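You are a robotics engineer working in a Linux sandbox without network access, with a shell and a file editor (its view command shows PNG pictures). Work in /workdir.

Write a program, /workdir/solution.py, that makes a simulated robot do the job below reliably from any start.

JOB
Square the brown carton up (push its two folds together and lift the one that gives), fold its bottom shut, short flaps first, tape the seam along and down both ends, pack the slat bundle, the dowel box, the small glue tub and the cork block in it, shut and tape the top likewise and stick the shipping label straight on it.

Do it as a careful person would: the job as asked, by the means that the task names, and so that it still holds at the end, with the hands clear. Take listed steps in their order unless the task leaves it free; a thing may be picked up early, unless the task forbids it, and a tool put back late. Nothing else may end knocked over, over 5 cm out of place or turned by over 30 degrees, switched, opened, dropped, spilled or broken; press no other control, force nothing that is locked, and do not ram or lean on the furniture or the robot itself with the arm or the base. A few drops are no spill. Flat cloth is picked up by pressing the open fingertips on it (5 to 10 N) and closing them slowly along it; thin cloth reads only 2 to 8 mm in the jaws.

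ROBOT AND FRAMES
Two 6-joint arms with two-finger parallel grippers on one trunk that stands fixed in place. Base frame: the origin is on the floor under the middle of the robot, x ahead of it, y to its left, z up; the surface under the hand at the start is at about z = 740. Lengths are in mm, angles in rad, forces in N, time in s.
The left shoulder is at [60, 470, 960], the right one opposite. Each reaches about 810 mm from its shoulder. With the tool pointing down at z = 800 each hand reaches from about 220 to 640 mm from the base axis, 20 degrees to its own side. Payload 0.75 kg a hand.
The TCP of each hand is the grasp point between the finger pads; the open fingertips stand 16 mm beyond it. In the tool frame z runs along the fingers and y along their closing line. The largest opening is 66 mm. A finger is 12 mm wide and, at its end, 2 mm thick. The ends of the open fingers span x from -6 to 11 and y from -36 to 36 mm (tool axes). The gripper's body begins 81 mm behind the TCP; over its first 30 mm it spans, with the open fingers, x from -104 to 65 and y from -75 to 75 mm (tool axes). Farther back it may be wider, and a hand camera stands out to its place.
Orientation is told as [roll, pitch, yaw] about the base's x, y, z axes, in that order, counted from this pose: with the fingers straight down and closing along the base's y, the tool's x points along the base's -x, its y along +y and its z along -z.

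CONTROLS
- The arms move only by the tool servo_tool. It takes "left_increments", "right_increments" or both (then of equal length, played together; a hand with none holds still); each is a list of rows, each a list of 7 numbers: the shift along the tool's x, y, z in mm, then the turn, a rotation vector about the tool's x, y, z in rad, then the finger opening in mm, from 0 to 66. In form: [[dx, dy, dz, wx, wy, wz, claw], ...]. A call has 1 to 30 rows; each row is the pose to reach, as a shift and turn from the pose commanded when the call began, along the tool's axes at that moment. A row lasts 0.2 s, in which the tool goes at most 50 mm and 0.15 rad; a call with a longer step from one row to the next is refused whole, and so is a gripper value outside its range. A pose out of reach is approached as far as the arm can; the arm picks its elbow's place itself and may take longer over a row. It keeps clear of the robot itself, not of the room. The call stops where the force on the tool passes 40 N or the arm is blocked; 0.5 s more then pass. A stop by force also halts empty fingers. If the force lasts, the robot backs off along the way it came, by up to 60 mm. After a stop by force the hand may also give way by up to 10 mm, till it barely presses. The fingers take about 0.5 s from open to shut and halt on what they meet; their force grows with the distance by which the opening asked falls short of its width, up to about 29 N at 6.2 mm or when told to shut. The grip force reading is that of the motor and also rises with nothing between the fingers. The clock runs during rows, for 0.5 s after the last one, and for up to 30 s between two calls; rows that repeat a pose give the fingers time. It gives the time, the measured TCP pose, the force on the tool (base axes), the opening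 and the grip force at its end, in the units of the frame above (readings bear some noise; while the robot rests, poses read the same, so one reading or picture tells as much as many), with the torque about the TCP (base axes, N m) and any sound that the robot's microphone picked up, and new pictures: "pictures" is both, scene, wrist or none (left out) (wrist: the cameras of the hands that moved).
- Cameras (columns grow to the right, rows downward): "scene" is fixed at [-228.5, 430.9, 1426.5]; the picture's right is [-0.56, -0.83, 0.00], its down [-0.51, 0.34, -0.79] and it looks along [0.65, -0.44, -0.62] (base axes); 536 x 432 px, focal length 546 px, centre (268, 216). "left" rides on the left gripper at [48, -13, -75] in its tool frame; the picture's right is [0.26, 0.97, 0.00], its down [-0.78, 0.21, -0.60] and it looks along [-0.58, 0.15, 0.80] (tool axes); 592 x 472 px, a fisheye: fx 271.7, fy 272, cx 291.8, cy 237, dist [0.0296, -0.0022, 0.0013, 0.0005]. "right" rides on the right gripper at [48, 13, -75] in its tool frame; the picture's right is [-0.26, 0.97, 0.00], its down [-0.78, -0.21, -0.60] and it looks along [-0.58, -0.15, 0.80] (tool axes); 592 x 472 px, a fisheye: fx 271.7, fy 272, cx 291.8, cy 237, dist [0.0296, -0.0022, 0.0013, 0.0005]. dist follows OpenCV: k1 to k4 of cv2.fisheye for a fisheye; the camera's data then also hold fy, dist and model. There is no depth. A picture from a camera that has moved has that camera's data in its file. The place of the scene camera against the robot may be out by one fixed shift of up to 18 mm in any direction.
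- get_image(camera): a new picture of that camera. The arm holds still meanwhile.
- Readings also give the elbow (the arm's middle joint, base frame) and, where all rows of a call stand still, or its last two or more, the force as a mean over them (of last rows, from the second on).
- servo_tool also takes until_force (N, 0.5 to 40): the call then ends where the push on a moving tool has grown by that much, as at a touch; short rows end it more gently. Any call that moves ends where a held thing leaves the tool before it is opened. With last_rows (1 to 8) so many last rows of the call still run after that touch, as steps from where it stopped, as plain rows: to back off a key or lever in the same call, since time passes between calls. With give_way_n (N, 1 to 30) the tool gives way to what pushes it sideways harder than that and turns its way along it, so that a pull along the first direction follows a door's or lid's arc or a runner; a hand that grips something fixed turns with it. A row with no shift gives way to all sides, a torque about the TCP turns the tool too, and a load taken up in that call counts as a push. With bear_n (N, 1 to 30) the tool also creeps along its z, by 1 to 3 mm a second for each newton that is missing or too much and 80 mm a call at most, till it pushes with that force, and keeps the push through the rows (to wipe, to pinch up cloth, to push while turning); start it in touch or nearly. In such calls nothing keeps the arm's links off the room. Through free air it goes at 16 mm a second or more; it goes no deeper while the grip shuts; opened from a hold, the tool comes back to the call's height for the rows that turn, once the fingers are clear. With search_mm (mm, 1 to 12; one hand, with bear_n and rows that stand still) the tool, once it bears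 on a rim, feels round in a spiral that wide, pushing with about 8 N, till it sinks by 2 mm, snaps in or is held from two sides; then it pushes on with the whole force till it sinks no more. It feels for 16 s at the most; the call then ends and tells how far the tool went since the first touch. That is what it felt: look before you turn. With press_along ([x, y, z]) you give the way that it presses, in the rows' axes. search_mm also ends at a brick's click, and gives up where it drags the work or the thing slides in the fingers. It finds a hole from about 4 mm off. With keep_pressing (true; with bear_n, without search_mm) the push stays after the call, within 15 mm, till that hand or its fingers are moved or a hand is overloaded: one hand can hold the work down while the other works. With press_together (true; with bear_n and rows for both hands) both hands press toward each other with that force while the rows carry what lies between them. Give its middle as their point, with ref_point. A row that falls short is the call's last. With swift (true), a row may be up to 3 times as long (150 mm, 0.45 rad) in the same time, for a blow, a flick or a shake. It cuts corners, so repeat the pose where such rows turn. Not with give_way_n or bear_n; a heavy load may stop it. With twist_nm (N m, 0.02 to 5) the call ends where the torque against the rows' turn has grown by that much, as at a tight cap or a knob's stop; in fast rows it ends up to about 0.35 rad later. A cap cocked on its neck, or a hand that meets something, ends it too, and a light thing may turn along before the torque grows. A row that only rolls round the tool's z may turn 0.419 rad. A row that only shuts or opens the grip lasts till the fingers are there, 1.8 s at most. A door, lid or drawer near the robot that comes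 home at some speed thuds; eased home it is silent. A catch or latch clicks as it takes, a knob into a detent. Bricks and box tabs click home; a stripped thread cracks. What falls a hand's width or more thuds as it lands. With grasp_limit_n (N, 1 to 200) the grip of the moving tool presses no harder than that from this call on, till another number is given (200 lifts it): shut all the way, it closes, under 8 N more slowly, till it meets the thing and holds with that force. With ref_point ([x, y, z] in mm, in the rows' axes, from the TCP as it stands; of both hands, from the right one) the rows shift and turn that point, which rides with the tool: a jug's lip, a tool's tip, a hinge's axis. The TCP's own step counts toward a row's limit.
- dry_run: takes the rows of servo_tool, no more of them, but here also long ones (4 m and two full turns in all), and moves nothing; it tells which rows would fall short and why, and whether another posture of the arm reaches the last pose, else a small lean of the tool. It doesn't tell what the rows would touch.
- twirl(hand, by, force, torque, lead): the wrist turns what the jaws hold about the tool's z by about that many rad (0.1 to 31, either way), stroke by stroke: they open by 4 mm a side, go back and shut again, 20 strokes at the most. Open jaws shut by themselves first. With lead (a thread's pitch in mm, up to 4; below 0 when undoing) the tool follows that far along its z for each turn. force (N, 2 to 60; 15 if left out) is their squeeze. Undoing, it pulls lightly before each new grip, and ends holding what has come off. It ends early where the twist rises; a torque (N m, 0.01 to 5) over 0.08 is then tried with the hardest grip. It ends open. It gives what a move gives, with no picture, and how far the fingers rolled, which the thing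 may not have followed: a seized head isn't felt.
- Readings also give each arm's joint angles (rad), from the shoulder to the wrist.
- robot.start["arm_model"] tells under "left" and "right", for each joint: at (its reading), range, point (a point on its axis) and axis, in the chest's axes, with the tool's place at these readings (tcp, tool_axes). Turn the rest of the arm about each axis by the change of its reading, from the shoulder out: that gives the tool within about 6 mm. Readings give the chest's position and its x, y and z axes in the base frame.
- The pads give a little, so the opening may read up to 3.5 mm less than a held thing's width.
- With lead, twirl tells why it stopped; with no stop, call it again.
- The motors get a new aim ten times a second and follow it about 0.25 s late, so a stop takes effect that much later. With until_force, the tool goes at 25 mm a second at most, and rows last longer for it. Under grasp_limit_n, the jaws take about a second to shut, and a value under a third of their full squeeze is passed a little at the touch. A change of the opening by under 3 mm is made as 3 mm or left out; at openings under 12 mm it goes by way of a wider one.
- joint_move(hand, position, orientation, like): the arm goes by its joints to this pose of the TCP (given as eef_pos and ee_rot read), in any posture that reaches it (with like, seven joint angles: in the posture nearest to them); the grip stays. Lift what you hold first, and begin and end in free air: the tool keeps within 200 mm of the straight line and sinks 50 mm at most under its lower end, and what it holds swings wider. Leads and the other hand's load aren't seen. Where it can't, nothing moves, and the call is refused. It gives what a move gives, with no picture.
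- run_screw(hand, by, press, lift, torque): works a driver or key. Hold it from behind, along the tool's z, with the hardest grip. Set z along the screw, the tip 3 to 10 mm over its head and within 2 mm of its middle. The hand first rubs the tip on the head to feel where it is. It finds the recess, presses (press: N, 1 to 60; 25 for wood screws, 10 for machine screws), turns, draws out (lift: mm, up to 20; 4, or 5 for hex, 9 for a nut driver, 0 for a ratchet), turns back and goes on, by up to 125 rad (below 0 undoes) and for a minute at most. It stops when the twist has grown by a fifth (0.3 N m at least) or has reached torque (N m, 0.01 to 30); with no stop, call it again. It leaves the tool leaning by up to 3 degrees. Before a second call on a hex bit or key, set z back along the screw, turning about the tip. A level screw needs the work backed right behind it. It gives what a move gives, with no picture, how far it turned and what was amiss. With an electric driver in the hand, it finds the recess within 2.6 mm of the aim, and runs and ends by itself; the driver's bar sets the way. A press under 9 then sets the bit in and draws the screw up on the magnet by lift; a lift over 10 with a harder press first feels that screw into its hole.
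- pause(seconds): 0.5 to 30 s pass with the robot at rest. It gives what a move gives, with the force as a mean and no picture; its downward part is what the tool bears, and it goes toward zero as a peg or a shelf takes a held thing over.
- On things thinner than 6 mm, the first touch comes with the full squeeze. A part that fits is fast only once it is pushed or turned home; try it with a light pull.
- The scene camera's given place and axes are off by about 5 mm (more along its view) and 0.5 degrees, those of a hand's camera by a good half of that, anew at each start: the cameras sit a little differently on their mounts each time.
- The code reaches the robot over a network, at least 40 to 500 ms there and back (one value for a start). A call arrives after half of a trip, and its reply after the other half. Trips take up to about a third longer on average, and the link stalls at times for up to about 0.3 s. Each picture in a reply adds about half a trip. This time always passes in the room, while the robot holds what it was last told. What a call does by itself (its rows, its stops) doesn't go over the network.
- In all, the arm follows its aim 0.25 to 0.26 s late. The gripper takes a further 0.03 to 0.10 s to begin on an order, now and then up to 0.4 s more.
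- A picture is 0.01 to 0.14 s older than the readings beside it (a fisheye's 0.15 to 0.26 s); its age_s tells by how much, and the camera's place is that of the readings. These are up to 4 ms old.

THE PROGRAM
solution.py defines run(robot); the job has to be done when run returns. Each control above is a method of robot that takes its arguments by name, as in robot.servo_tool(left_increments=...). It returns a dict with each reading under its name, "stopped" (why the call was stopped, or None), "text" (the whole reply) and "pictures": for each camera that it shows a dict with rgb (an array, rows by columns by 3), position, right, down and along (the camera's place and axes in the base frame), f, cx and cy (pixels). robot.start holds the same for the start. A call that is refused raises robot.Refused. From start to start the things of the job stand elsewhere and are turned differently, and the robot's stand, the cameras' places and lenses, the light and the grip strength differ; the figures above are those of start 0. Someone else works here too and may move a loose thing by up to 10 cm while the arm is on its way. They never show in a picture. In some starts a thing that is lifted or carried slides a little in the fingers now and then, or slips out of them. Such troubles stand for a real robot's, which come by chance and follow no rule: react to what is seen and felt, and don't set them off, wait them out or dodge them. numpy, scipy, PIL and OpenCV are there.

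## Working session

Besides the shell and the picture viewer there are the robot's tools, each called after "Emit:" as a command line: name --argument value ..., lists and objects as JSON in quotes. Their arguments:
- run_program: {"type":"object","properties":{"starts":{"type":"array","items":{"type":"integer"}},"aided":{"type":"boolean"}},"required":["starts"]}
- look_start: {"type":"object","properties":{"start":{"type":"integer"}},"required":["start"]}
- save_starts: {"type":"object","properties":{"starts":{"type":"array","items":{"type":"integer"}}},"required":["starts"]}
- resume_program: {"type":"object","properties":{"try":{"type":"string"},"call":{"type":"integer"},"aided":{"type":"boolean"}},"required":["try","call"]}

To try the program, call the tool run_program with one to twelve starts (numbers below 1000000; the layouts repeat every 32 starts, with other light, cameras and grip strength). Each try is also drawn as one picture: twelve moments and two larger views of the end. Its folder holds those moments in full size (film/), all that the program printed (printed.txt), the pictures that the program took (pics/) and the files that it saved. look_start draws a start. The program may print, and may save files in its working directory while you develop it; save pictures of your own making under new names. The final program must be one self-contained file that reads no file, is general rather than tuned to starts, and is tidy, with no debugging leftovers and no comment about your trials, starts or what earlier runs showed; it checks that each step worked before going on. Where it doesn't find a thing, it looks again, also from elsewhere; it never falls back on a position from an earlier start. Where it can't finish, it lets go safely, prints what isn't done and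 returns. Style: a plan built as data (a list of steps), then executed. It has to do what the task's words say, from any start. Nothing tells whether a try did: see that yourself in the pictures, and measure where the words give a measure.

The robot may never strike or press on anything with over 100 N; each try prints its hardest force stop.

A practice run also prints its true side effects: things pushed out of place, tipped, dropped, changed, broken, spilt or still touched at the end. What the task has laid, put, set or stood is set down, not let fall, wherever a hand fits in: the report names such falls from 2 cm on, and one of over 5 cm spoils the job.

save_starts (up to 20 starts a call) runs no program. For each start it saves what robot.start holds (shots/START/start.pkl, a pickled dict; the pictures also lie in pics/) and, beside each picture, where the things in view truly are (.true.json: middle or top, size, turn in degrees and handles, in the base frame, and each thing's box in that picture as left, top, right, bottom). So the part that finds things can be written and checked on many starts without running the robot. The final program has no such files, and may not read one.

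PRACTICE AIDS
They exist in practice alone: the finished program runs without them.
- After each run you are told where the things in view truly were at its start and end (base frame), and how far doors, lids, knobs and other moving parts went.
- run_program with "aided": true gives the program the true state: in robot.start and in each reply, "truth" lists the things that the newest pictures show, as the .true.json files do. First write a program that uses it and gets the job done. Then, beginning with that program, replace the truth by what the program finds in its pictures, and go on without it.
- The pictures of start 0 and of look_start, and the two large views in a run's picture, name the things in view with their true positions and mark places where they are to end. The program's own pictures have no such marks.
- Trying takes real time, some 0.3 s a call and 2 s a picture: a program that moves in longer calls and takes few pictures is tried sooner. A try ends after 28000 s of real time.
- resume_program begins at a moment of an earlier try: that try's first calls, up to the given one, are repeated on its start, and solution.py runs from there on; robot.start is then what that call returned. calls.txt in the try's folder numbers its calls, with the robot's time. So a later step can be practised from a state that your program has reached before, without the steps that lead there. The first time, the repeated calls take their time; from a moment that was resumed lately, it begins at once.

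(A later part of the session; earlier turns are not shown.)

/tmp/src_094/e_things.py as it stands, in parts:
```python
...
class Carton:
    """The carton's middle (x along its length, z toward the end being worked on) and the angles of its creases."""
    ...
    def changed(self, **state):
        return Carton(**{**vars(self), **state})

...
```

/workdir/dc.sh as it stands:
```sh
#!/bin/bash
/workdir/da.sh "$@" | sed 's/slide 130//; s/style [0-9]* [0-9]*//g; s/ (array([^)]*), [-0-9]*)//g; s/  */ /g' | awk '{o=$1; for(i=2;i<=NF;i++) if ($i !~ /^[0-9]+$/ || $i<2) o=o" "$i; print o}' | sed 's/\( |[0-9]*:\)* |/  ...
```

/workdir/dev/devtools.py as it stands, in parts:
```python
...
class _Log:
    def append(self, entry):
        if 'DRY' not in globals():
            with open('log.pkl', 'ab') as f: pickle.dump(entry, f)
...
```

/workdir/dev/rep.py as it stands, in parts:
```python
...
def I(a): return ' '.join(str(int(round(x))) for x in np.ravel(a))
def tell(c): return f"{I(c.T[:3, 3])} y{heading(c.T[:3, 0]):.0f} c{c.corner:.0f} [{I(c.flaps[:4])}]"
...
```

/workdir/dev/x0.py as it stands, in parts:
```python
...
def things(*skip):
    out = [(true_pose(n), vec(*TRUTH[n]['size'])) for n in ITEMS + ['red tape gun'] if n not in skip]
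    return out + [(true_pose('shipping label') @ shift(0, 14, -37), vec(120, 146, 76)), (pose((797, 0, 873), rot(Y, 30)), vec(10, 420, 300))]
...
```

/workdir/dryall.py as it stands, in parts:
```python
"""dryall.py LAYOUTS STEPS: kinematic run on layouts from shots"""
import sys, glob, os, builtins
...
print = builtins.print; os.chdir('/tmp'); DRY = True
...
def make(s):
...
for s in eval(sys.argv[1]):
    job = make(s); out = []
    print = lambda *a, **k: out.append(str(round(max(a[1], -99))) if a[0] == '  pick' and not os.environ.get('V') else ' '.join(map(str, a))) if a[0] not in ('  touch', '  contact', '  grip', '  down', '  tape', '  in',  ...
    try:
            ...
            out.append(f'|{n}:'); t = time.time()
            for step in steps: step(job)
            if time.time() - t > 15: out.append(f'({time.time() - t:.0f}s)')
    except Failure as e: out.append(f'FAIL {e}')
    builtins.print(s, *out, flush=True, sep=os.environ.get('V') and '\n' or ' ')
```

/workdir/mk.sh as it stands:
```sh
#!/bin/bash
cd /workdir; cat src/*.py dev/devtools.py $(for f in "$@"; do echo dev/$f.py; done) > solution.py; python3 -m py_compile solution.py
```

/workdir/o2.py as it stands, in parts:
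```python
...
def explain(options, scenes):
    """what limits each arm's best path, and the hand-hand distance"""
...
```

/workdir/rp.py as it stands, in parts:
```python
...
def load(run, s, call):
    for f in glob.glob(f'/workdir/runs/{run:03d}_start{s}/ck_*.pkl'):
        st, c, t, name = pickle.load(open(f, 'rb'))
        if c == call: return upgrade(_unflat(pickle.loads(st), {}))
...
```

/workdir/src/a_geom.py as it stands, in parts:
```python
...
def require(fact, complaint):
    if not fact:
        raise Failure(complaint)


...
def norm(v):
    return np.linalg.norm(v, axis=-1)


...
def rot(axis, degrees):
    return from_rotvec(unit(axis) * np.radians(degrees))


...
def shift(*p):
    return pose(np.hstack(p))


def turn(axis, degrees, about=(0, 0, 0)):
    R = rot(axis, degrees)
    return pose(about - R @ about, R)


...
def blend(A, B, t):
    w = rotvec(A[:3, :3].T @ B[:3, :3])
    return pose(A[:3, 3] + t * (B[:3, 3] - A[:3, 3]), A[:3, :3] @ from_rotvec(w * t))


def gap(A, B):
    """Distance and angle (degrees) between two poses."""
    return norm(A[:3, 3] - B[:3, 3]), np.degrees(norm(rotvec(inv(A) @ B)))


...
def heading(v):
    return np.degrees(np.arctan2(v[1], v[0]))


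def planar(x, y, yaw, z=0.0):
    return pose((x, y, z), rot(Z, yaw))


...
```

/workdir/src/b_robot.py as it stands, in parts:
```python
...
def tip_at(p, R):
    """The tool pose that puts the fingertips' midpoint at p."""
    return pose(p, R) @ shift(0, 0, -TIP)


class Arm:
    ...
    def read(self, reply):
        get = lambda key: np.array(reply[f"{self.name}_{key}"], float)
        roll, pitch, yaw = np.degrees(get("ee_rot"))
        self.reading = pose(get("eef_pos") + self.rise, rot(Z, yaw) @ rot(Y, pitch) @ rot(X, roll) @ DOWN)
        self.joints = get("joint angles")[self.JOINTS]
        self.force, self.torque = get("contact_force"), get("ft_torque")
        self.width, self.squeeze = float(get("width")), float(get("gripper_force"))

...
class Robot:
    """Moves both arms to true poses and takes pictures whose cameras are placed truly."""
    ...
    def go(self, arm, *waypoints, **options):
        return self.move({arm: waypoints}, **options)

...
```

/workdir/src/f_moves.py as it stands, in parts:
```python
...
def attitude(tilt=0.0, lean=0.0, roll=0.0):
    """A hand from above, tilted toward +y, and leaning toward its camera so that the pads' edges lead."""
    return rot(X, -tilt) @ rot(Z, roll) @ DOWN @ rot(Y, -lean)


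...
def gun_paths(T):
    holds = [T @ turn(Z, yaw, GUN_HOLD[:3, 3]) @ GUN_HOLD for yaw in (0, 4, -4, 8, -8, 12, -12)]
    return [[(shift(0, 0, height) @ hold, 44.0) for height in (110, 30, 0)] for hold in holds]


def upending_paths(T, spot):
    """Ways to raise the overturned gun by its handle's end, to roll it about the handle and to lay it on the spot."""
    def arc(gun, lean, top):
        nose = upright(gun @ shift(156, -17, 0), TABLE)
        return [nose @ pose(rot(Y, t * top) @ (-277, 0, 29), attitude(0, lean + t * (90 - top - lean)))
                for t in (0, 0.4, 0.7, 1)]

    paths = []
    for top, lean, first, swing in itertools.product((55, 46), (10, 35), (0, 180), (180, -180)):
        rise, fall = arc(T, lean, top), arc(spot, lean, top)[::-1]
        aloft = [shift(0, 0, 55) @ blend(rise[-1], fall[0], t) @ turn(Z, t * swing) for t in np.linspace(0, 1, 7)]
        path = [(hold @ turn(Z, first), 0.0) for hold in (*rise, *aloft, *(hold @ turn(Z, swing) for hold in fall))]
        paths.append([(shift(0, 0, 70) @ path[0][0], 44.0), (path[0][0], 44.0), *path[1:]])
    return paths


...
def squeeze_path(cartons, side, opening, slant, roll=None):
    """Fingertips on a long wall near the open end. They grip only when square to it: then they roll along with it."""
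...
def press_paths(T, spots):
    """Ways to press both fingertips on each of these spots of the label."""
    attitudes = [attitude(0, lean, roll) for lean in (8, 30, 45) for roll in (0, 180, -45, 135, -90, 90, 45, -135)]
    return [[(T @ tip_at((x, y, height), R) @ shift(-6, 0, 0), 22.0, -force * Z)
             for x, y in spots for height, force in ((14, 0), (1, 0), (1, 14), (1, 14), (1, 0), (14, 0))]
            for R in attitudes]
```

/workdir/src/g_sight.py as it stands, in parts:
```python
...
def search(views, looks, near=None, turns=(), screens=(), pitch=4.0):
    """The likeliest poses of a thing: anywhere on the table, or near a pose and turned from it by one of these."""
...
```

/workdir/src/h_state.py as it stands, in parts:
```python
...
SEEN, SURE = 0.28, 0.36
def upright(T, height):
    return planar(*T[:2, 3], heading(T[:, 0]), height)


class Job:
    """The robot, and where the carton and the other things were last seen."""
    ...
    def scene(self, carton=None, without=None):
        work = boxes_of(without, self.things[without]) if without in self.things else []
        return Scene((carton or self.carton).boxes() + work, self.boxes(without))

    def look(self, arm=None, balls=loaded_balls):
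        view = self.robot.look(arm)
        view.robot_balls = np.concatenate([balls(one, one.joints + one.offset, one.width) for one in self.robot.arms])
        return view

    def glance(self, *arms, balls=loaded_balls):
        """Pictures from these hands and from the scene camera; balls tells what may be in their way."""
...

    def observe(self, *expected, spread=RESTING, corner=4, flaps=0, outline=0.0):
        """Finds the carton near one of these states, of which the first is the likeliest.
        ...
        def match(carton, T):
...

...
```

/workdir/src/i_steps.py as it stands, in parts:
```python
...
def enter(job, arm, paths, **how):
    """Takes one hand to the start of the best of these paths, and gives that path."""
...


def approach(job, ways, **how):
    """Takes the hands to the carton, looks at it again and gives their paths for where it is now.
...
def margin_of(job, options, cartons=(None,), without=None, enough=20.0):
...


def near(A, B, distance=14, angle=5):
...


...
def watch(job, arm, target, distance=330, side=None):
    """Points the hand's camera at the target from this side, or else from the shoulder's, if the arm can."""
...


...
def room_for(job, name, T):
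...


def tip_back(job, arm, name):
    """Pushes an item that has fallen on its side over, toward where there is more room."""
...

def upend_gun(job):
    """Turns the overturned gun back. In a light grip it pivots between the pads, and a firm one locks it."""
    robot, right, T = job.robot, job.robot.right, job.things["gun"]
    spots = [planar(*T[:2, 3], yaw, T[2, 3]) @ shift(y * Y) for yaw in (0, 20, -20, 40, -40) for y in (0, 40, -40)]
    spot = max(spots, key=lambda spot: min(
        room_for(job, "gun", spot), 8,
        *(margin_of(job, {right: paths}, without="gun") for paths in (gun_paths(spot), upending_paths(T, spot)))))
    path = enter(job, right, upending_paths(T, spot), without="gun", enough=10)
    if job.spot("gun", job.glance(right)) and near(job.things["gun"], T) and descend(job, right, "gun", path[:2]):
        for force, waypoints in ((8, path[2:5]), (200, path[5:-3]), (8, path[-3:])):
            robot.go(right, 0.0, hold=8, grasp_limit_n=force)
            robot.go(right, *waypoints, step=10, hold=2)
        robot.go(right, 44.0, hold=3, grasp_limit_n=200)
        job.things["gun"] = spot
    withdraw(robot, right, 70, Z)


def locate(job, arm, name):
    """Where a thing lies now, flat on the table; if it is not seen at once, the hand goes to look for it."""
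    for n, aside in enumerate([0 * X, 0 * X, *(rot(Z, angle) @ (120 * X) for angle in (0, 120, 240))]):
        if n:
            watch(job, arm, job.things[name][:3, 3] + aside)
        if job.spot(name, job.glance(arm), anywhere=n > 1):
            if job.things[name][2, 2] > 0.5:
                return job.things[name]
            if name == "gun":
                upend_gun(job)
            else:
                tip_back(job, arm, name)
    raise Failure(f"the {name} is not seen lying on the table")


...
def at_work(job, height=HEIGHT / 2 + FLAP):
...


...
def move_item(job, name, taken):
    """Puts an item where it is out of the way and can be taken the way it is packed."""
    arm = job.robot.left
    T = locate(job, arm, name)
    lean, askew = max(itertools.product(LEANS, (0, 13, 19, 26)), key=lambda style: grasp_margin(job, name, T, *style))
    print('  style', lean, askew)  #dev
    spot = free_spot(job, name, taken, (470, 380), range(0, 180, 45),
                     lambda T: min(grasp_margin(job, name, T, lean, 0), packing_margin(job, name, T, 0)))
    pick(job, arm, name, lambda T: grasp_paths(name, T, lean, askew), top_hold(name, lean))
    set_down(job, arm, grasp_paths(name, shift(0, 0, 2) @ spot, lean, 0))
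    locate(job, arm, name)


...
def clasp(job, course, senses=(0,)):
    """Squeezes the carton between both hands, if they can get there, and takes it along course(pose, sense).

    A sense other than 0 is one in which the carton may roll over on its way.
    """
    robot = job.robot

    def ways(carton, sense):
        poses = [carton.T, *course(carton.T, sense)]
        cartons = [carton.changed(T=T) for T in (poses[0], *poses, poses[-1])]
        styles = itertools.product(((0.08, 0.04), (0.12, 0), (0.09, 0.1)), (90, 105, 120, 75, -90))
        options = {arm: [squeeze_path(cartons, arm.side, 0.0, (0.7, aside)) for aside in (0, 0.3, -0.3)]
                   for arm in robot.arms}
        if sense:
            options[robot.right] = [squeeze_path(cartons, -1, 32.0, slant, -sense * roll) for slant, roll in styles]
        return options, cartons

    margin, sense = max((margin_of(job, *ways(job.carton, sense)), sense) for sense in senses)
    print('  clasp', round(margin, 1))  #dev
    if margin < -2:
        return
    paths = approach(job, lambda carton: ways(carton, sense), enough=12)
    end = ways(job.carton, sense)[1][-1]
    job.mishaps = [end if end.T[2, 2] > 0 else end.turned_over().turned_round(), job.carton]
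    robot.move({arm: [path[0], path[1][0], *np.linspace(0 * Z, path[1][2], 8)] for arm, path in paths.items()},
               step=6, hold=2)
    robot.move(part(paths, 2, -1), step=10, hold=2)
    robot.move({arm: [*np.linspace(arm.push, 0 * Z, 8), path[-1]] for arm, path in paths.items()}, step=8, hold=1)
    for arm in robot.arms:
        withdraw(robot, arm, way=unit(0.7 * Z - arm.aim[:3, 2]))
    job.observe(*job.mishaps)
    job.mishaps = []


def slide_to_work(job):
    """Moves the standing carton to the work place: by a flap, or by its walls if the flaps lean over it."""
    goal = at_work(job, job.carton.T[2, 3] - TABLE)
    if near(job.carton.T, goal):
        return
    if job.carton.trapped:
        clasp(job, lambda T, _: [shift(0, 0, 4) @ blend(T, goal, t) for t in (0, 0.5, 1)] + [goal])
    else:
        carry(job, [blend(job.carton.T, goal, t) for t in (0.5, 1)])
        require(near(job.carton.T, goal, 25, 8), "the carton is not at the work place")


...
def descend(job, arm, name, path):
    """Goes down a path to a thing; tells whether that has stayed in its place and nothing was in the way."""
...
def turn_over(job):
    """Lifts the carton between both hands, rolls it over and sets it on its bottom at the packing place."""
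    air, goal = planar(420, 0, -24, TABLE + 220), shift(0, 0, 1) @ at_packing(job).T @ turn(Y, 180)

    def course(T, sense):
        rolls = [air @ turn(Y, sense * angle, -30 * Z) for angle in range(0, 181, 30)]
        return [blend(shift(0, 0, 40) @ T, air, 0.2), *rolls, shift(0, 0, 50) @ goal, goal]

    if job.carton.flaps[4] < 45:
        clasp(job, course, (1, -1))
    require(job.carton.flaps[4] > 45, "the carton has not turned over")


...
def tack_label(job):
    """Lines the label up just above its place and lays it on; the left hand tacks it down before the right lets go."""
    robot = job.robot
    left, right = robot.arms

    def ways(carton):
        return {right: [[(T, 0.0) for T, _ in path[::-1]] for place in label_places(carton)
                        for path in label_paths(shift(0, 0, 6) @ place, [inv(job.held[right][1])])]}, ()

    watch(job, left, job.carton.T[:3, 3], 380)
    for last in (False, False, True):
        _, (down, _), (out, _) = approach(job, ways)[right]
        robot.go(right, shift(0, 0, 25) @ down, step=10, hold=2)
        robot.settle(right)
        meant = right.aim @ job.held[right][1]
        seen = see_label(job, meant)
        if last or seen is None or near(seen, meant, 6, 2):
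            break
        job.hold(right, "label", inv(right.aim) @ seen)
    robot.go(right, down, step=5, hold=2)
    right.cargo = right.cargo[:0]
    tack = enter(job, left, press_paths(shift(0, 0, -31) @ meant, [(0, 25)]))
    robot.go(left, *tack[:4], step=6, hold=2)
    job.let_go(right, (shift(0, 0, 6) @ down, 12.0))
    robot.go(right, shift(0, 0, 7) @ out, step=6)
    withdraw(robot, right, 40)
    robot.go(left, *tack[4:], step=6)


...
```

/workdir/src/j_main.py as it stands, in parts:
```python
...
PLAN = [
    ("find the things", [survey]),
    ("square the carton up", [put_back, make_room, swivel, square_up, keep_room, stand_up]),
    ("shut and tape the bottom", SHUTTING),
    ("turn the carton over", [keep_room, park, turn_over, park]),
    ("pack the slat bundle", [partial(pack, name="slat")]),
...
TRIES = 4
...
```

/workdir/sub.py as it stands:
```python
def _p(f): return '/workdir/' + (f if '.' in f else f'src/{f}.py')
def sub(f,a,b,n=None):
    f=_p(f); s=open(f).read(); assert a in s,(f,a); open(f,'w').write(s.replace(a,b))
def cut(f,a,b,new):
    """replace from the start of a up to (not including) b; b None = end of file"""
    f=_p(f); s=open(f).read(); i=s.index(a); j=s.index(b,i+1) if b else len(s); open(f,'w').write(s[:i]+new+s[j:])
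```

```bash
cd /workdir; python3 - <<'E'
from sub import sub
sub('i_steps', "if last or seen is None or near(seen, meant, 6, 2):", "if last or seen is None or near(seen, meant, 22, 12):")
sub('i_steps', '''def upend_gun(job):
    """Turns the overturned gun back. In a light grip it pivots between the pads, and a firm one locks it."""
    robot, right, T = job.robot, job.robot.right, job.things["gun"]
    spots = [planar(*T[:2, 3], yaw, T[2, 3]) @ shift(y * Y) for yaw in (0, 20, -20, 40, -40) for y in (0, 40, -40)]
    spot = max(spots, key=lambda spot: min(
        room_for(job, "gun", spot), 8,
        *(margin_of(job, {right: paths}, without="gun") for paths in (gun_paths(spot), upending_paths(T, spot)))))
    path = enter(job, right, upending_paths(T, spot), without="gun", enough=10)
    if job.spot("gun", job.glance(right)) and near(job.things["gun"], T) and descend(job, right, "gun", path[:2]):
        for force, waypoints in ((8, path[2:5]), (200, path[5:-3]), (8, path[-3:])):
            robot.go(right, 0.0, hold=8, grasp_limit_n=force)
            robot.go(right, *waypoints, step=10, hold=2)
''', '''def lay_gun_ready(job):
    """Slides the gun to a spot nearby where the hand can take it, or rolls it back if it is overturned.

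    In a light grip the gun pivots between the pads, and a firm one locks it.
    """
    robot, right, T = job.robot, job.robot.right, job.things["gun"]
    ways, grips = sliding_paths, [(200, 2, None)]
    if T[2, 2] < 0:
        ways, grips = upending_paths, [(8, 2, 5), (200, 5, -3), (8, -3, None)]

    def rating(spot):
        margins = (margin_of(job, {right: paths}, without="gun") for paths in (gun_paths(spot), ways(T, spot)))
        return min(room_for(job, "gun", spot), 6, *margins) - gap(upright(T, T[2, 3]), spot) @ (0.02, 0.05)

    spot = max((shift(x, y, 0) @ planar(*T[:2, 3], yaw, T[2, 3])
                for x in (0, 35) for y in (0, 35, -35) for yaw in range(-45, 46, 15)), key=rating)
    print('  relay', I(T[:2, 3]), round(heading(T[:, 0])), I(spot[:2, 3]), round(heading(spot[:, 0])), round(rating(spot)))  #dev
    job.homes.setdefault("gun", T)
    path = enter(job, right, ways(T, spot), without="gun", enough=10)
    if job.spot("gun", job.glance(right)) and near(job.things["gun"], T) and descend(job, right, "gun", path[:2]):
        for force, first, last in grips:
            robot.go(right, 0.0, hold=8, grasp_limit_n=force)
            robot.go(right, *path[first:last], step=10, hold=2)
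''')
sub('i_steps', '''    """Where a thing lies now, flat on the table; if it is not seen at once, the hand goes to look for it."""
    for n, aside in enumerate([0 * X, 0 * X, *(rot(Z, angle) @ (120 * X) for angle in (0, 120, 240))]):
        if n:
            watch(job, arm, job.things[name][:3, 3] + aside)
        if job.spot(name, job.glance(arm), anywhere=n > 1):
            if job.things[name][2, 2] > 0.5:
                return job.things[name]
            if name == "gun":
                upend_gun(job)
            else:
                tip_back(job, arm, name)
''', '''    """Where a thing lies now, flat on the table; unless it is seen in its place at once, the hand goes to look."""
    for n, aside in enumerate([*[0 * X] * 3, *(rot(Z, angle) @ (120 * X) for angle in (0, 120, 240))]):
        last = job.things[name]
        if n:
            watch(job, arm, last[:3, 3] + aside)
        if job.spot(name, job.glance(arm), anywhere=n > 1) and (n or gap(job.things[name], last)[0] < 15):
            if job.things[name][2, 2] > 0.5:
                return job.things[name]
            if name == "gun":
                lay_gun_ready(job)
            else:
                tip_back(job, arm, name)
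''')
sub('i_steps', '''        T = locate(job, arm, name)
        path = enter(job, arm, ways(T), without=name, enough=10, least=-5)
''', '''        T = locate(job, arm, name)
        if name == "gun" and margin_of(job, {arm: ways(T)}, without=name) < -4:
            lay_gun_ready(job)
            T = locate(job, arm, name)
        path = enter(job, arm, ways(T), without=name, enough=10, least=-5)
''')
sub('f_moves', '''def upending_paths(T, spot):''', '''def sliding_paths(T, spot):
    """Ways to pinch the gun's handle from above and to slide the gun to the spot."""
    holds = [tip_at((x, -17, -8), attitude(0, lean, roll))
             for x, lean, roll in itertools.product((-55, -100), (0, 25), (0, 180))]
    return [[(shift(0, 0, 70) @ T @ hold, 44.0), (T @ hold, 44.0),
             *((blend(T, spot, t) @ hold, 0.0) for t in (0, 0.5, 1))] for hold in holds]


def upending_paths(T, spot):''')
sub('i_steps', '''    """Squeezes the carton between both hands, if they can get there, and takes it along course(pose, sense).

    A sense other than 0 is one in which the carton may roll over on its way.
''', '''    """Squeezes the carton between both hands and takes it along course(pose, sense); tells whether they got there.

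    A sense other than 0 is one in which the carton may roll over on its way.
''')
sub('i_steps', '''    if margin < -2:
        return
    paths = approach(job, lambda carton: ways(carton, sense), enough=12)
''', '''    if margin < 0:
        return False
    paths = approach(job, lambda carton: ways(carton, sense), enough=12)
''')
sub('i_steps', '''    job.observe(*job.mishaps)
    job.mishaps = []


def slide_to_work(job):''', '''    job.observe(*job.mishaps)
    job.mishaps = []
    return True


def slide_by_walls(job, goal):
    clasp(job, lambda T, _: [shift(0, 0, 4) @ blend(T, goal, t) for t in (0, 0.5, 1)] + [goal])


def slide_to_work(job):''')
sub('i_steps', '''        clasp(job, lambda T, _: [shift(0, 0, 4) @ blend(T, goal, t) for t in (0, 0.5, 1)] + [goal])
    else:
''', '''        slide_by_walls(job, goal)
    else:
''')
sub('i_steps', '''    if job.carton.flaps[4] < 45:
        clasp(job, course, (1, -1))
''', '''    if job.carton.flaps[4] < 45 and not clasp(job, course, (1, -1)):
        slide_by_walls(job, at_work(job) @ shift(0, 12, 0))
        clasp(job, course, (1, -1))
''')
s = open('dryall.py').read()
s = s.replace("            for step in steps: step(job)\n", """            for step in steps:
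                step(job)
                if MC and step in (fold_front_flap, tape_seam):
                    top = job.carton.T[2, 3] < 820
                    d = RNG.normal(*{(0, 0): ((-3, 1, 1), (9, 7, 3.5)), (0, 1): ((0, 2, 0), (4, 3, 2)), (1, 0): ((2, 7, -4), (4, 6, 3)), (1, 1): ((0, 0, 0), (2, 2, 1))}[int(top), int(step is tape_seam)])
                    job.carton = job.carton.changed(T=shift(*d[:2], 0) @ job.carton.T @ turn(Z, d[2])); out.append(f'<{I(d).replace(" ", ",")}>')
                if MC and step in (make_room, put_back) and 'gun' in job.things and 'gun' in job.homes and RNG.random() < .6:
                    k = 3 if RNG.random() < .25 else 1; d = RNG.normal(0, (3 * k, 4 * k, 4 * k)); G = job.things['gun'] @ planar(*d)
                    if room_for(job, 'gun', G) > -8: job.things['gun'] = G
""").replace("    job = make(s); out = []\n", "    job = make(s); out = []; MC = int(os.environ.get('MC', 0)); RNG = np.random.default_rng(1000 * MC + s)\n")
open('dryall.py', 'w').write(s)
E
./mk.sh rep y1; cat > /tmp/t210.py <<'E'
exec(open('/workdir/rp.py').read())
Robot.call = (lambda f: lambda s, c, **a: (sys.stdout.flush(), globals().update(print=lambda *a, **k: 0), f(s, c, **a), globals().update(print=builtins.print))[2])(fake)
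def _obs(s, *e, **k):
    s.carton = e[0] if e else s.carton
    return s.carton
Job.observe = _obs
for s, c, f in ((210, 439, turn_over), (205, 926, return_gun)):
    job = load(107, s, c); print(s, tell(job.carton), {k: I(T[:2, 3]) for k, T in job.things.items()}); t = time.time()
    try: f(job); print('ok', time.time() - t)
    except Failure as e: print(e)
E
python3 /tmp/t210.py
```

```text
210 376 -64 863 y-36 c89 [90 90 90 90] {'leaflet': '722 17', 'feeder': '492 -357', 'dowel': '369 520', 'tub': '504 480', 'cork': '549 579', 'slat': '611 390', 'gun': '682 -266'}
  clasp -2.9
  clasp 18.7
  pick 10.7 l2 r2
  clasp 13.1
  pick 10.7 l2 r6
ok 1.4097063541412354
205 466 48 789 y-33 c92 [90 90 90 90] {'leaflet': '692 171', 'feeder': '445 -406', 'gun': '616 -284'}Traceback (most recent call last):
  File "/tmp/t210.py", line 9, in <module>
    try: f(job); print('ok', time.time() - t)
         ~^^^^^
  File "solution.py", line 2495, in return_gun
  File "solution.py", line 2246, in take_gun
  File "solution.py", line 2200, in pick
  File "solution.py", line 1717, in lay_gun_ready
  File "solution.py", line 1715, in rating
TypeError: unsupported operand type(s) for @: 'tuple' and 'tuple'
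```

```bash
cd /workdir; sed -i 's/gap(upright(T, T\[2, 3\]), spot) @ (0.02, 0.05)/gap(upright(T, T[2, 3]), spot) @ vec(0.02, 0.05)/' src/i_steps.py; ./mk.sh rep y1; python3 /tmp/t210.py; cat > /tmp/mc.sh <<'E'
#!/bin/bash
cd /workdir; export EX=-999 OMP_NUM_THREADS=1 OPENBLAS_NUM_THREADS=1
for m in "$@"; do MC=$m python3 dryall.py "range(32)" > /tmp/mc$m.txt 2>&1 & done; wait
for m in "$@"; do echo MC $m; grep -E "FAIL|Error|relay|LONG" /tmp/mc$m.txt | sed 's/slide 130//; s/style [0-9]* [0-9]*//g; s/ (array([^)]*), [-0-9]*)//g; s/  */ /g' | awk '{o=$1; for(i=2;i<=NF;i++) if ($i !~ /^[0-9]+$/ || $i<2) o=o" "$i; print o}' | sed 's/\( |[0-9]*:\)* |/ |/g' | cut -c1-250; done
E
chmod +x /tmp/mc.sh; nproc; /tmp/mc.sh 1 2
```

```text
210 376 -64 863 y-36 c89 [90 90 90 90] {'leaflet': '722 17', 'feeder': '492 -357', 'dowel': '369 520', 'tub': '504 480', 'cork': '549 579', 'slat': '611 390', 'gun': '682 -266'}
  clasp -2.9
  clasp 18.7
  pick 10.7 l2 r2
  clasp 13.1
  pick 10.7 l2 r6
ok 1.4018974304199219
205 466 48 789 y-33 c92 [90 90 90 90] {'leaflet': '692 171', 'feeder': '445 -406', 'gun': '616 -284'}
  relay 616 -284 16 616 -249 15 5
  pick 10.0 r0
  pick 5.9 r6
  grip gun 21 0.1 [0. 0. 0.]
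  pick 10.0 r0
  down 0 0 0 | 0 0 0
ok 1.3958148956298828
2
MC 1
12 |2: <-7,0,7> <-9,-6,1> |4: drag slat 5.2 0 0 |8: <6,-2,-4> relay -358 -323 -1 <-2,2,-1> |11: relay -327 -292
16 |1: spot dowel 8.0 spot gun 9.7 |2: <-16,0,4> <2,2,0> |4: 0 0 |8: <0,4,-5> relay -226 -191 <3,2,-1> |11:
17 |1: spot gun 10.0 slide |2: <-13,8,3> <3,-1,2> |4: 0 0 |8: <0,-5,-3> relay -293 -328 <1,-1,1> |11:
18 |1: spot slat 7.0 spot gun -4.0 |2: <-9,-7,8> <1,2,1> |4: 0 0 |8: <-4,7,-3> <-3,-1,0> |11: relay -275 -12 -275 -30
21 |1: spot slat -2.0 |2: <9,11,-6> <-1,-1,-2> |3: FAIL the carton has not turned over
OverflowError: cannot convert float infinity to integer
MC 2
14 |1: spot gun -3.5 |2: <-2,-1,4> <-5,3,0> |4: 0 0 |7: drag cork 18.8 |8: <5,17,-11> FAIL the right hand cannot reach [198. 145. 942.]
17 |1: spot gun 10.0 slide |2: <10,-12,6> -4 FAIL the hands cannot get there
18 |1: spot slat 7.0 spot gun -4.0 |2: <13,-4,5> relay -272 -36 -237 -30 -5 -1 <-1,4,0> |4: 0 0 |8: <-1,7,-5> <0,1,-1> |11:
21 |1: spot slat -2.0 |2: <-4,-4,-2> <4,2,-1> |4: 0 0 |8: <6,9,-8> <0,-1,0> |9: -3 FAIL the hands cannot get there
```

```bash
cd /workdir; sed -i 's/round(rating(spot)))  #dev/round(max(rating(spot), -99)))  #dev/' src/i_steps.py; ./mk.sh rep y1; export OMP_NUM_THREADS=1 OPENBLAS_NUM_THREADS=1; (MC=1 V=1 EX=0 python3 dryall.py '[22]' | grep -vE "^  pick [0-9]" | tail -22 | cut -c1-170 ) > /tmp/a.txt & (MC=2 V=1 EX=0 python3 dryall.py '[21]' | grep -vE "^  pick [0-9]" | tail -12 | cut -c1-170 ) > /tmp/b.txt; wait; cat /tmp/a.txt /tmp/b.txt; cat > /tmp/c21.py <<'E'
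_m = margin_of
def _t(job):
    for d in ((0, 0, 0), (0, 12, 0), (8, 9, -8), (-10, 0, 0), (-10, 10, 0), (-20, 10, 0), (0, 12, 5)):
        job.carton = Carton(at_work(job) @ planar(*d), 88, [90] * 4 + [0] * 4); M = []
        globals()['margin_of'] = lambda job, o, c: (M.append(round(max(_m(job, o, c), -99))), d == (0, 12, 0) and explain(o, [job.scene(k) for k in c]), -9)[2]
        globals()['slide_by_walls'] = lambda *a: 0
        try: turn_over(job)
        except Failure: pass
        print('d', d, M[:2])
    print('t', {k: I(T[:2, 3]) for k, T in job.things.items()})
PLAN[1] = ('x', [_t]); del PLAN[2:]
E
V=1 OE="$(cat /tmp/c21.py)" python3 dryall.py '[21]' | awk '!s[$0]++' | cut -c1-170
```

```text
|4:
  pick -0.5 l0
left [-1]
  ease [20, 30, 34, 45, 56, 50, 45]
  dist [122, 78, 49, 35, 12, 6, -1]
  ball -1 6 [348. -23. 925.  21.] [ -92.    7. -117.]
  hands [251, 261, 271, 291, 324, 341, 353]
  pick -0.5 l0
left [-1]
  ease [20, 30, 34, 45, 56, 50, 45]
  dist [122, 78, 49, 35, 12, 6, -1]
  ball -1 6 [348. -23. 925.  21.] [ -92.    7. -117.]
  hands [251, 261, 271, 291, 324, 341, 353]
|5:
|6:
|7:
|8:
<3,-2,-4>
<0,-3,0>
|9:
|10:
|11:
|7:
|8:
<6,9,-8>
<0,-1,0>
|9:
  pick -3.4 l22
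left [-99, -99, -99, -99, -99, -99, -99, -99, -99, -99, -99, -99, -99, -99, -99, -99]
  ease [26, 25, 25, 25, 25, 26]
  dist [33, 20, 20, 20, 20, 33]
  ball 20 1 [362. -49. 871.  15.] [ 52.   9. -78.]
  hands [-10, -19, -19, -19, -19, -10]
FAIL the hands cannot get there
21
|1:
d (0, 0, 0) [17, 17]
left [-99, -99, 22]
  ease [26, 21, 41, 54, 54, 54, 54, 54, 54, 54, 54, 52, 55]
  dist [61, 37, 37, 37, 35, 35, 35, 35, 35, 35, 35, 26, 50]
  ball 26 11 [461. 283. 809.  21.] [ -92.    7. -117.]
right [10, 10, 10, 10, 12, 17, 15, 17, 15, 17, -99, -99, -99, -99, 14]
  ease [37, 33, 35, 45, 45, 45, 45, 45, 45, 45, 18, 19, 20]
  dist [54, 29, 65, 80, 80, 80, 80, 77, 80, 69, 32, 17, 23]
  ball 17 11 [ 325. -153.  769.   12.] [ -20.   64. -112.]
  hands [194, 162, 164, 164, 164, 163, 163, 163, 164, 164, 164, 162, 194]
  dist [61, 37, 37, 37, 37, 35, 35, 35, 35, 35, 35, 26, 50]
  dist [54, 29, 65, 80, 80, 69, 80, 77, 80, 80, 51, 17, 42]
  ball 17 11 [ 299. -140.  769.   12.] [ -20.  -64. -112.]
  hands [194, 162, 163, 163, 164, 164, 164, 163, 163, 163, 163, 162, 194]
d (0, 12, 0) [17, 17]
d (8, 9, -8) [-99, -99]
d (-10, 0, 0) [17, 17]
d (-10, 10, 0) [17, 17]
d (-20, 10, 0) [17, 17]
d (0, 12, 5) [17, 17]
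t {'leaflet': '748 -9', 'gun': '572 -373', 'feeder': '629 -585', 'slat': '424 221', 'dowel': '627 301', 'tub': '496 389', 'cork': '536 255'}
```

```bash
cd /workdir; grep -oE "^[0-9]+ " /tmp/mc1.txt | tail -1; python3 - <<'E'
from sub import sub
sub('i_steps', '''        options = {arm: [squeeze_path(cartons, arm.side, 0.0, (0.7, aside)) for aside in (0, 0.3, -0.3)]
                   for arm in robot.arms}
''', '''        slants = list(itertools.product((0.7, 0.4), (0, 0.3, -0.3, 0.6, -0.6)))
        options = {arm: [squeeze_path(cartons, arm.side, 0.0, slant) for slant in slants] for arm in robot.arms}
''')
sub('i_steps', '''    tack = enter(job, left, press_paths(shift(0, 0, -31) @ meant, [(0, 25)]))
''', '''    tacks = [press_paths(shift(0, 0, -31) @ meant, [spot]) for spot in ((0, 25), (16, 38), (-16, 38))]
    tack = enter(job, left, sum(tacks, []))
''')
E
./mk.sh rep y1; export OMP_NUM_THREADS=1 OPENBLAS_NUM_THREADS=1; sed -i 's/for d in (.*):$/for d in ((0, 0, 0), (8, 9, -8), (15, 0, -5), (12, -10, 0), (15, -5, 8)):/' /tmp/c21.py;  (V=1 OE="$(cat /tmp/c21.py)" python3 dryall.py '[21]' | awk '!s[$0]++' | cut -c1-170) > /tmp/a.txt & (MC=2 V=1 EX=0 python3 dryall.py '[21]' | tail -12 | cut -c1-170 ) > /tmp/b.txt; wait; cat /tmp/a.txt /tmp/b.txt
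```

```text
29 
21
|1:
d (0, 0, 0) [17, 17]
d (8, 9, -8) [9, 9]
d (15, 0, -5) [9, 9]
d (12, -10, 0) [15, 15]
d (15, -5, 8) [17, 17]
t {'leaflet': '748 -9', 'gun': '572 -373', 'feeder': '629 -585', 'slat': '424 221', 'dowel': '627 301', 'tub': '496 389', 'cork': '536 255'}
  pick 10.0 r0
  pick 20.0 l0
  pick 19.6 r11
|9:
  pick 9.4 r9
  pick 20.0 l0
  pick 7.9 r1
  pick 11.9 l70
|10:
  pick 20.0 r0
  pick 13.2 l21
|11:
```

```bash
cd /workdir; export OMP_NUM_THREADS=1 OPENBLAS_NUM_THREADS=1; MC=1 V=1 EX=0 python3 dryall.py '[30]' | grep -B3 -A12 relay | cut -c1-170; grep -n "def gap" -A4 src/a_geom.py
```

```text
  pick 19.5 r1
<11,9,-4>
  pick 20.0 l0
  relay 713 -201 75 713 -201 -45 -99
  pick -inf
right [-99, -99, -99, -99, -99, -99, -99, -99]
    [None, None, None, None, None]
FAIL the hands cannot get there
107:def gap(A, B):
108-    """Distance and angle (degrees) between two poses."""
109-    return norm(A[:3, 3] - B[:3, 3]), np.degrees(norm(rotvec(inv(A) @ B)))
110-
111-
```

```bash
cd /workdir; sed -i 's/itertools.product((-55, -100), (0, 25), (0, 180))\]/itertools.product((-55, -100), (0, 25, 45), (0, 180))]/' src/f_moves.py; ./mk.sh rep y1; cp /tmp/mc.sh mc.sh; ./mc.sh 3 4
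```

```text
Still running in the background as job /tmp/bash_jobs.1000/9496bc22b2a7 (pid 19416).
```

```bash
cd /workdir; cat > /tmp/sh.py <<'E'
import glob, re, numpy as np
ok, bad = [], []
for f in sorted(glob.glob('runs/09[5-8]_start*/out.txt') + glob.glob('runs/10[07]_start*/out.txt')):
    for l in open(f):
        m = re.match(r'  C#(\d+) (\S+) (\S+) (-?\d+) (-?\d+) (-?\d+) y(-?\d+) c(\d+)', l)
        if m:
            t = re.search(r'TRUE (-?\d+) (-?\d+) (-?\d+) y(-?\d+) c(\d+)', l)
            e = t and np.linalg.norm([int(m[4 + i]) - int(t[1 + i]) for i in range(3)])
            if t and e > 12: bad.append((float(m[3]), f[5:18], l.strip()[:120]))
            else: ok.append((float(m[3]), f[5:18], l.strip()[:60]))
print(len(ok), [o[:2] for o in sorted(ok)[:14]])
for b in sorted(bad)[:14]: print(b[1:])
E
python3 /tmp/sh.py; cat runs/09[5-8]_start*/out.txt runs/10[07]_start*/out.txt | grep Trying | sed 's/\[.*//; s/row [0-9]*//' | cut -c1-110 | sort | uniq -c | sort -rn
```

```text
2915 [(0.35, '107_start1033'), (0.36, '095_start106/'), (0.38, '096_start134/'), (0.38, '098_start150/'), (0.38, '107_start1033'), (0.39, '096_start138/'), (0.39, '098_start139/'), (0.39, '100_start187/'), (0.39, '107_start1033'), (0.4, '096_start137/'), (0.4, '100_start162/'), (0.41, '095_start96/o'), (0.41, '095_start98/o'), (0.41, '096_start138/')]
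      4 Trying to turn the carton over: the carton has not turned over.
      4 Trying to tidy up: the hands cannot get there.
      4 Trying to stick the label on: the hands cannot get there.
      3 Trying to shut and tape the top: test.
      3 Trying to shut and tape the top: stopped in  (left hand): the force on the tool passed its limit at 40 N (the 
      3 Trying to shut and tape the bottom: the tape does not cover the whole seam.
      3 Trying to shut and tape the bottom: the hands cannot get there.
      3 Trying to shut and tape the bottom: test.
      3 Trying to pack the cork block: the hands cannot get there.
      2 Trying to turn the carton over: out of reach.
      2 Trying to stick the label on: out of reach.
      2 Trying to square the carton up: stopped in  (left hand): the force on the tool passed its limit at 40 N (the r
      2 Trying to shut and tape the top: the right hand cannot reach 
      2 Trying to shut and tape the top:  steps farther than a row can; nothing moved.
      2 Trying to pack the cork block: the cork is not to be seen.
      2 Trying to pack the cork block: stopped in  (left hand): the force on the tool passed its limit at 40 N (the re
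      1 Trying to square the carton up: the fold does not give.
      1 Trying to square the carton up: the carton is not where it should be.
      1 Trying to square the carton up: stopped in  (left hand): the force on the tool passed its limit at 43 N (the r
      1 Trying to shut and tape the top: the hands cannot get there.
      1 Trying to shut and tape the bottom: the tape is not cut.
      1 Trying to pack the slat bundle: the slat is not in the carton.
      1 Trying to pack the slat bundle: stopped in  (left hand): the held thing left the tool; the commanded pose is n
      1 Trying to pack the cork block: the cork does not stay in the hand.
      1 Trying to pack the cork block: stopped in  (left hand): the held thing left the tool; the commanded pose is no
      1 Trying to pack the cork block: stopped in  (left hand): the force on the tool passed its limit at 41 N (the re
      1 Trying to let go: the right hand cannot reach 
      1 Trying to let go: out of reach.
      1 Trying to find the things: the right hand cannot reach 
      1 Trying to find the things: out of reach.
      1   F leaflet 0.28  F leaflet 0.27  F leaflet 0.27Trying to find the things: not all things are to be seen.
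```

```bash
cat /tmp/bash_jobs.1000/9496bc22b2a7/stdout; cd /workdir; grep -A12 "Trying" runs/107_start197/out.txt | sed -n '14,40p' | cut -c1-140;  grep -B8 "Trying to pack" runs/107_start197/out.txt | cut -c1-140
```

```text
MC 3
17 |1: spot gun 10.0 slide |2: <-4,-14,5> -3 FAIL the hands cannot get there
23 |1: spot tub 8.0 spot gun 7.2 |2: <-3,-2,4> <-6,2,-3> |4: 0 0 |8: <4,2,-5> relay -257 -20 -292 -15 <0,-1,0> |11:
26 |1: spot cork 8.0 spot gun 10.0 |2: <-9,1,1> <-8,3,2> |4: 0 0 |8: <0,17,-11> FAIL the right hand cannot reach [188. 145. 955.]
MC 4
3 |1: spot gun 9.1 |2: <-1,-1,4> <2,0,0> |4: 0 0 |8: <0,6,0> relay -300 -300 <-3,1,1> |11:
12 |2: <10,-8,12> -8 FAIL the hands cannot get there
17 |1: spot gun 10.0 slide |2: <8,2,6> <-1,7,4> |4: 0 0 |8: <5,11,-3> relay -278 -278 <0,2,-2> |11:
29 |1: spot dowel 6.5 spot gun 10.0 |2: <2,-12,11> -9 FAIL the hands cannot get there
--
Trying to pack the slat bundle: stopped in row 6 (left hand): the held thing left the tool; the commanded pose is now the measured one.
  pick 20.0 l0
  pick 20.0 r0
  C#554 2315 0.66 389 33 790 y-27 c92 [1 0 0 0] e3.0
  L#557 dowel 34 0.66 415 504 756 y-85
  L#557 gun 154 0.77 650 -140 768 y39
  L#557 cork 0 0.00 676 431 754 y-100
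  L#557 tub 48 0.73 691 243 756 y-175
  L#557 slat 84 0.61 591 509 756 y85
  L#557 feeder 43 0.44 608 -346 814 y-93
CK 4.-1 start_afresh call 557 t=1359
  L#560 slat 54 0.64 591 509 756 y85
  L#562 slat 56 0.65 592 509 756 y85
  L#512 slat 62 0.60 582 466 755 y91 e 0 -1 0 y0
  L#514 slat 58 0.56 582 466 755 y91 e 0 -1 0 y0
  pick 10.0 l0
  L#520 slat 49 0.61 582 466 755 y91 e 0 -1 0 y1
  L#526 slat 37 0.56 582 466 755 y91 e 0 0 0 y0
  grip slat 45.5 22.9 [2.  0.1 0.9]
  pick -0.2 l0
  ! 531 stopped in row 6 (left hand): the held thing left the tool
Trying to pack the slat bundle: stopped in row 6 (left hand): the held thing left the tool; the commanded pose is now the measured one.
```

```bash
cd /workdir; python3 - <<'E'
from sub import sub
sub('h_state', 'require(share > SURE, "the carton is not where it should be")', 'require(share > SEEN, "the carton is not where it should be")')
E
cat > dev/y7.py <<'E'
STOP = 99; TRIES = 4; SHIFT = 0
def slide_test(job):
    if getattr(job, 'tested', 0) or int(job.homes['gun'][0, 3]) % 2: return
    job.tested = 1; T = locate(job, job.robot.right, 'gun'); old = room_for
    globals()['room_for'] = lambda j, n, S: old(j, n, S) - 30 * (gap(S, T)[0] < 20 or gap(S, T)[1] < 8)
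    try: lay_gun_ready(job)
    finally: globals()['room_for'] = old
    locate(job, job.robot.right, 'gun')
PLAN[-1][1].insert(1, slide_test)
E
./mk.sh rep y7; cp -r src bak/src_108; ./dc.sh '[0,1,2,3]' 8,11
```

```text
0 |11:
1 |11: relay -213 -213
2 |11: relay -207 -242
3 |11: relay -229 0 -264 -15
```

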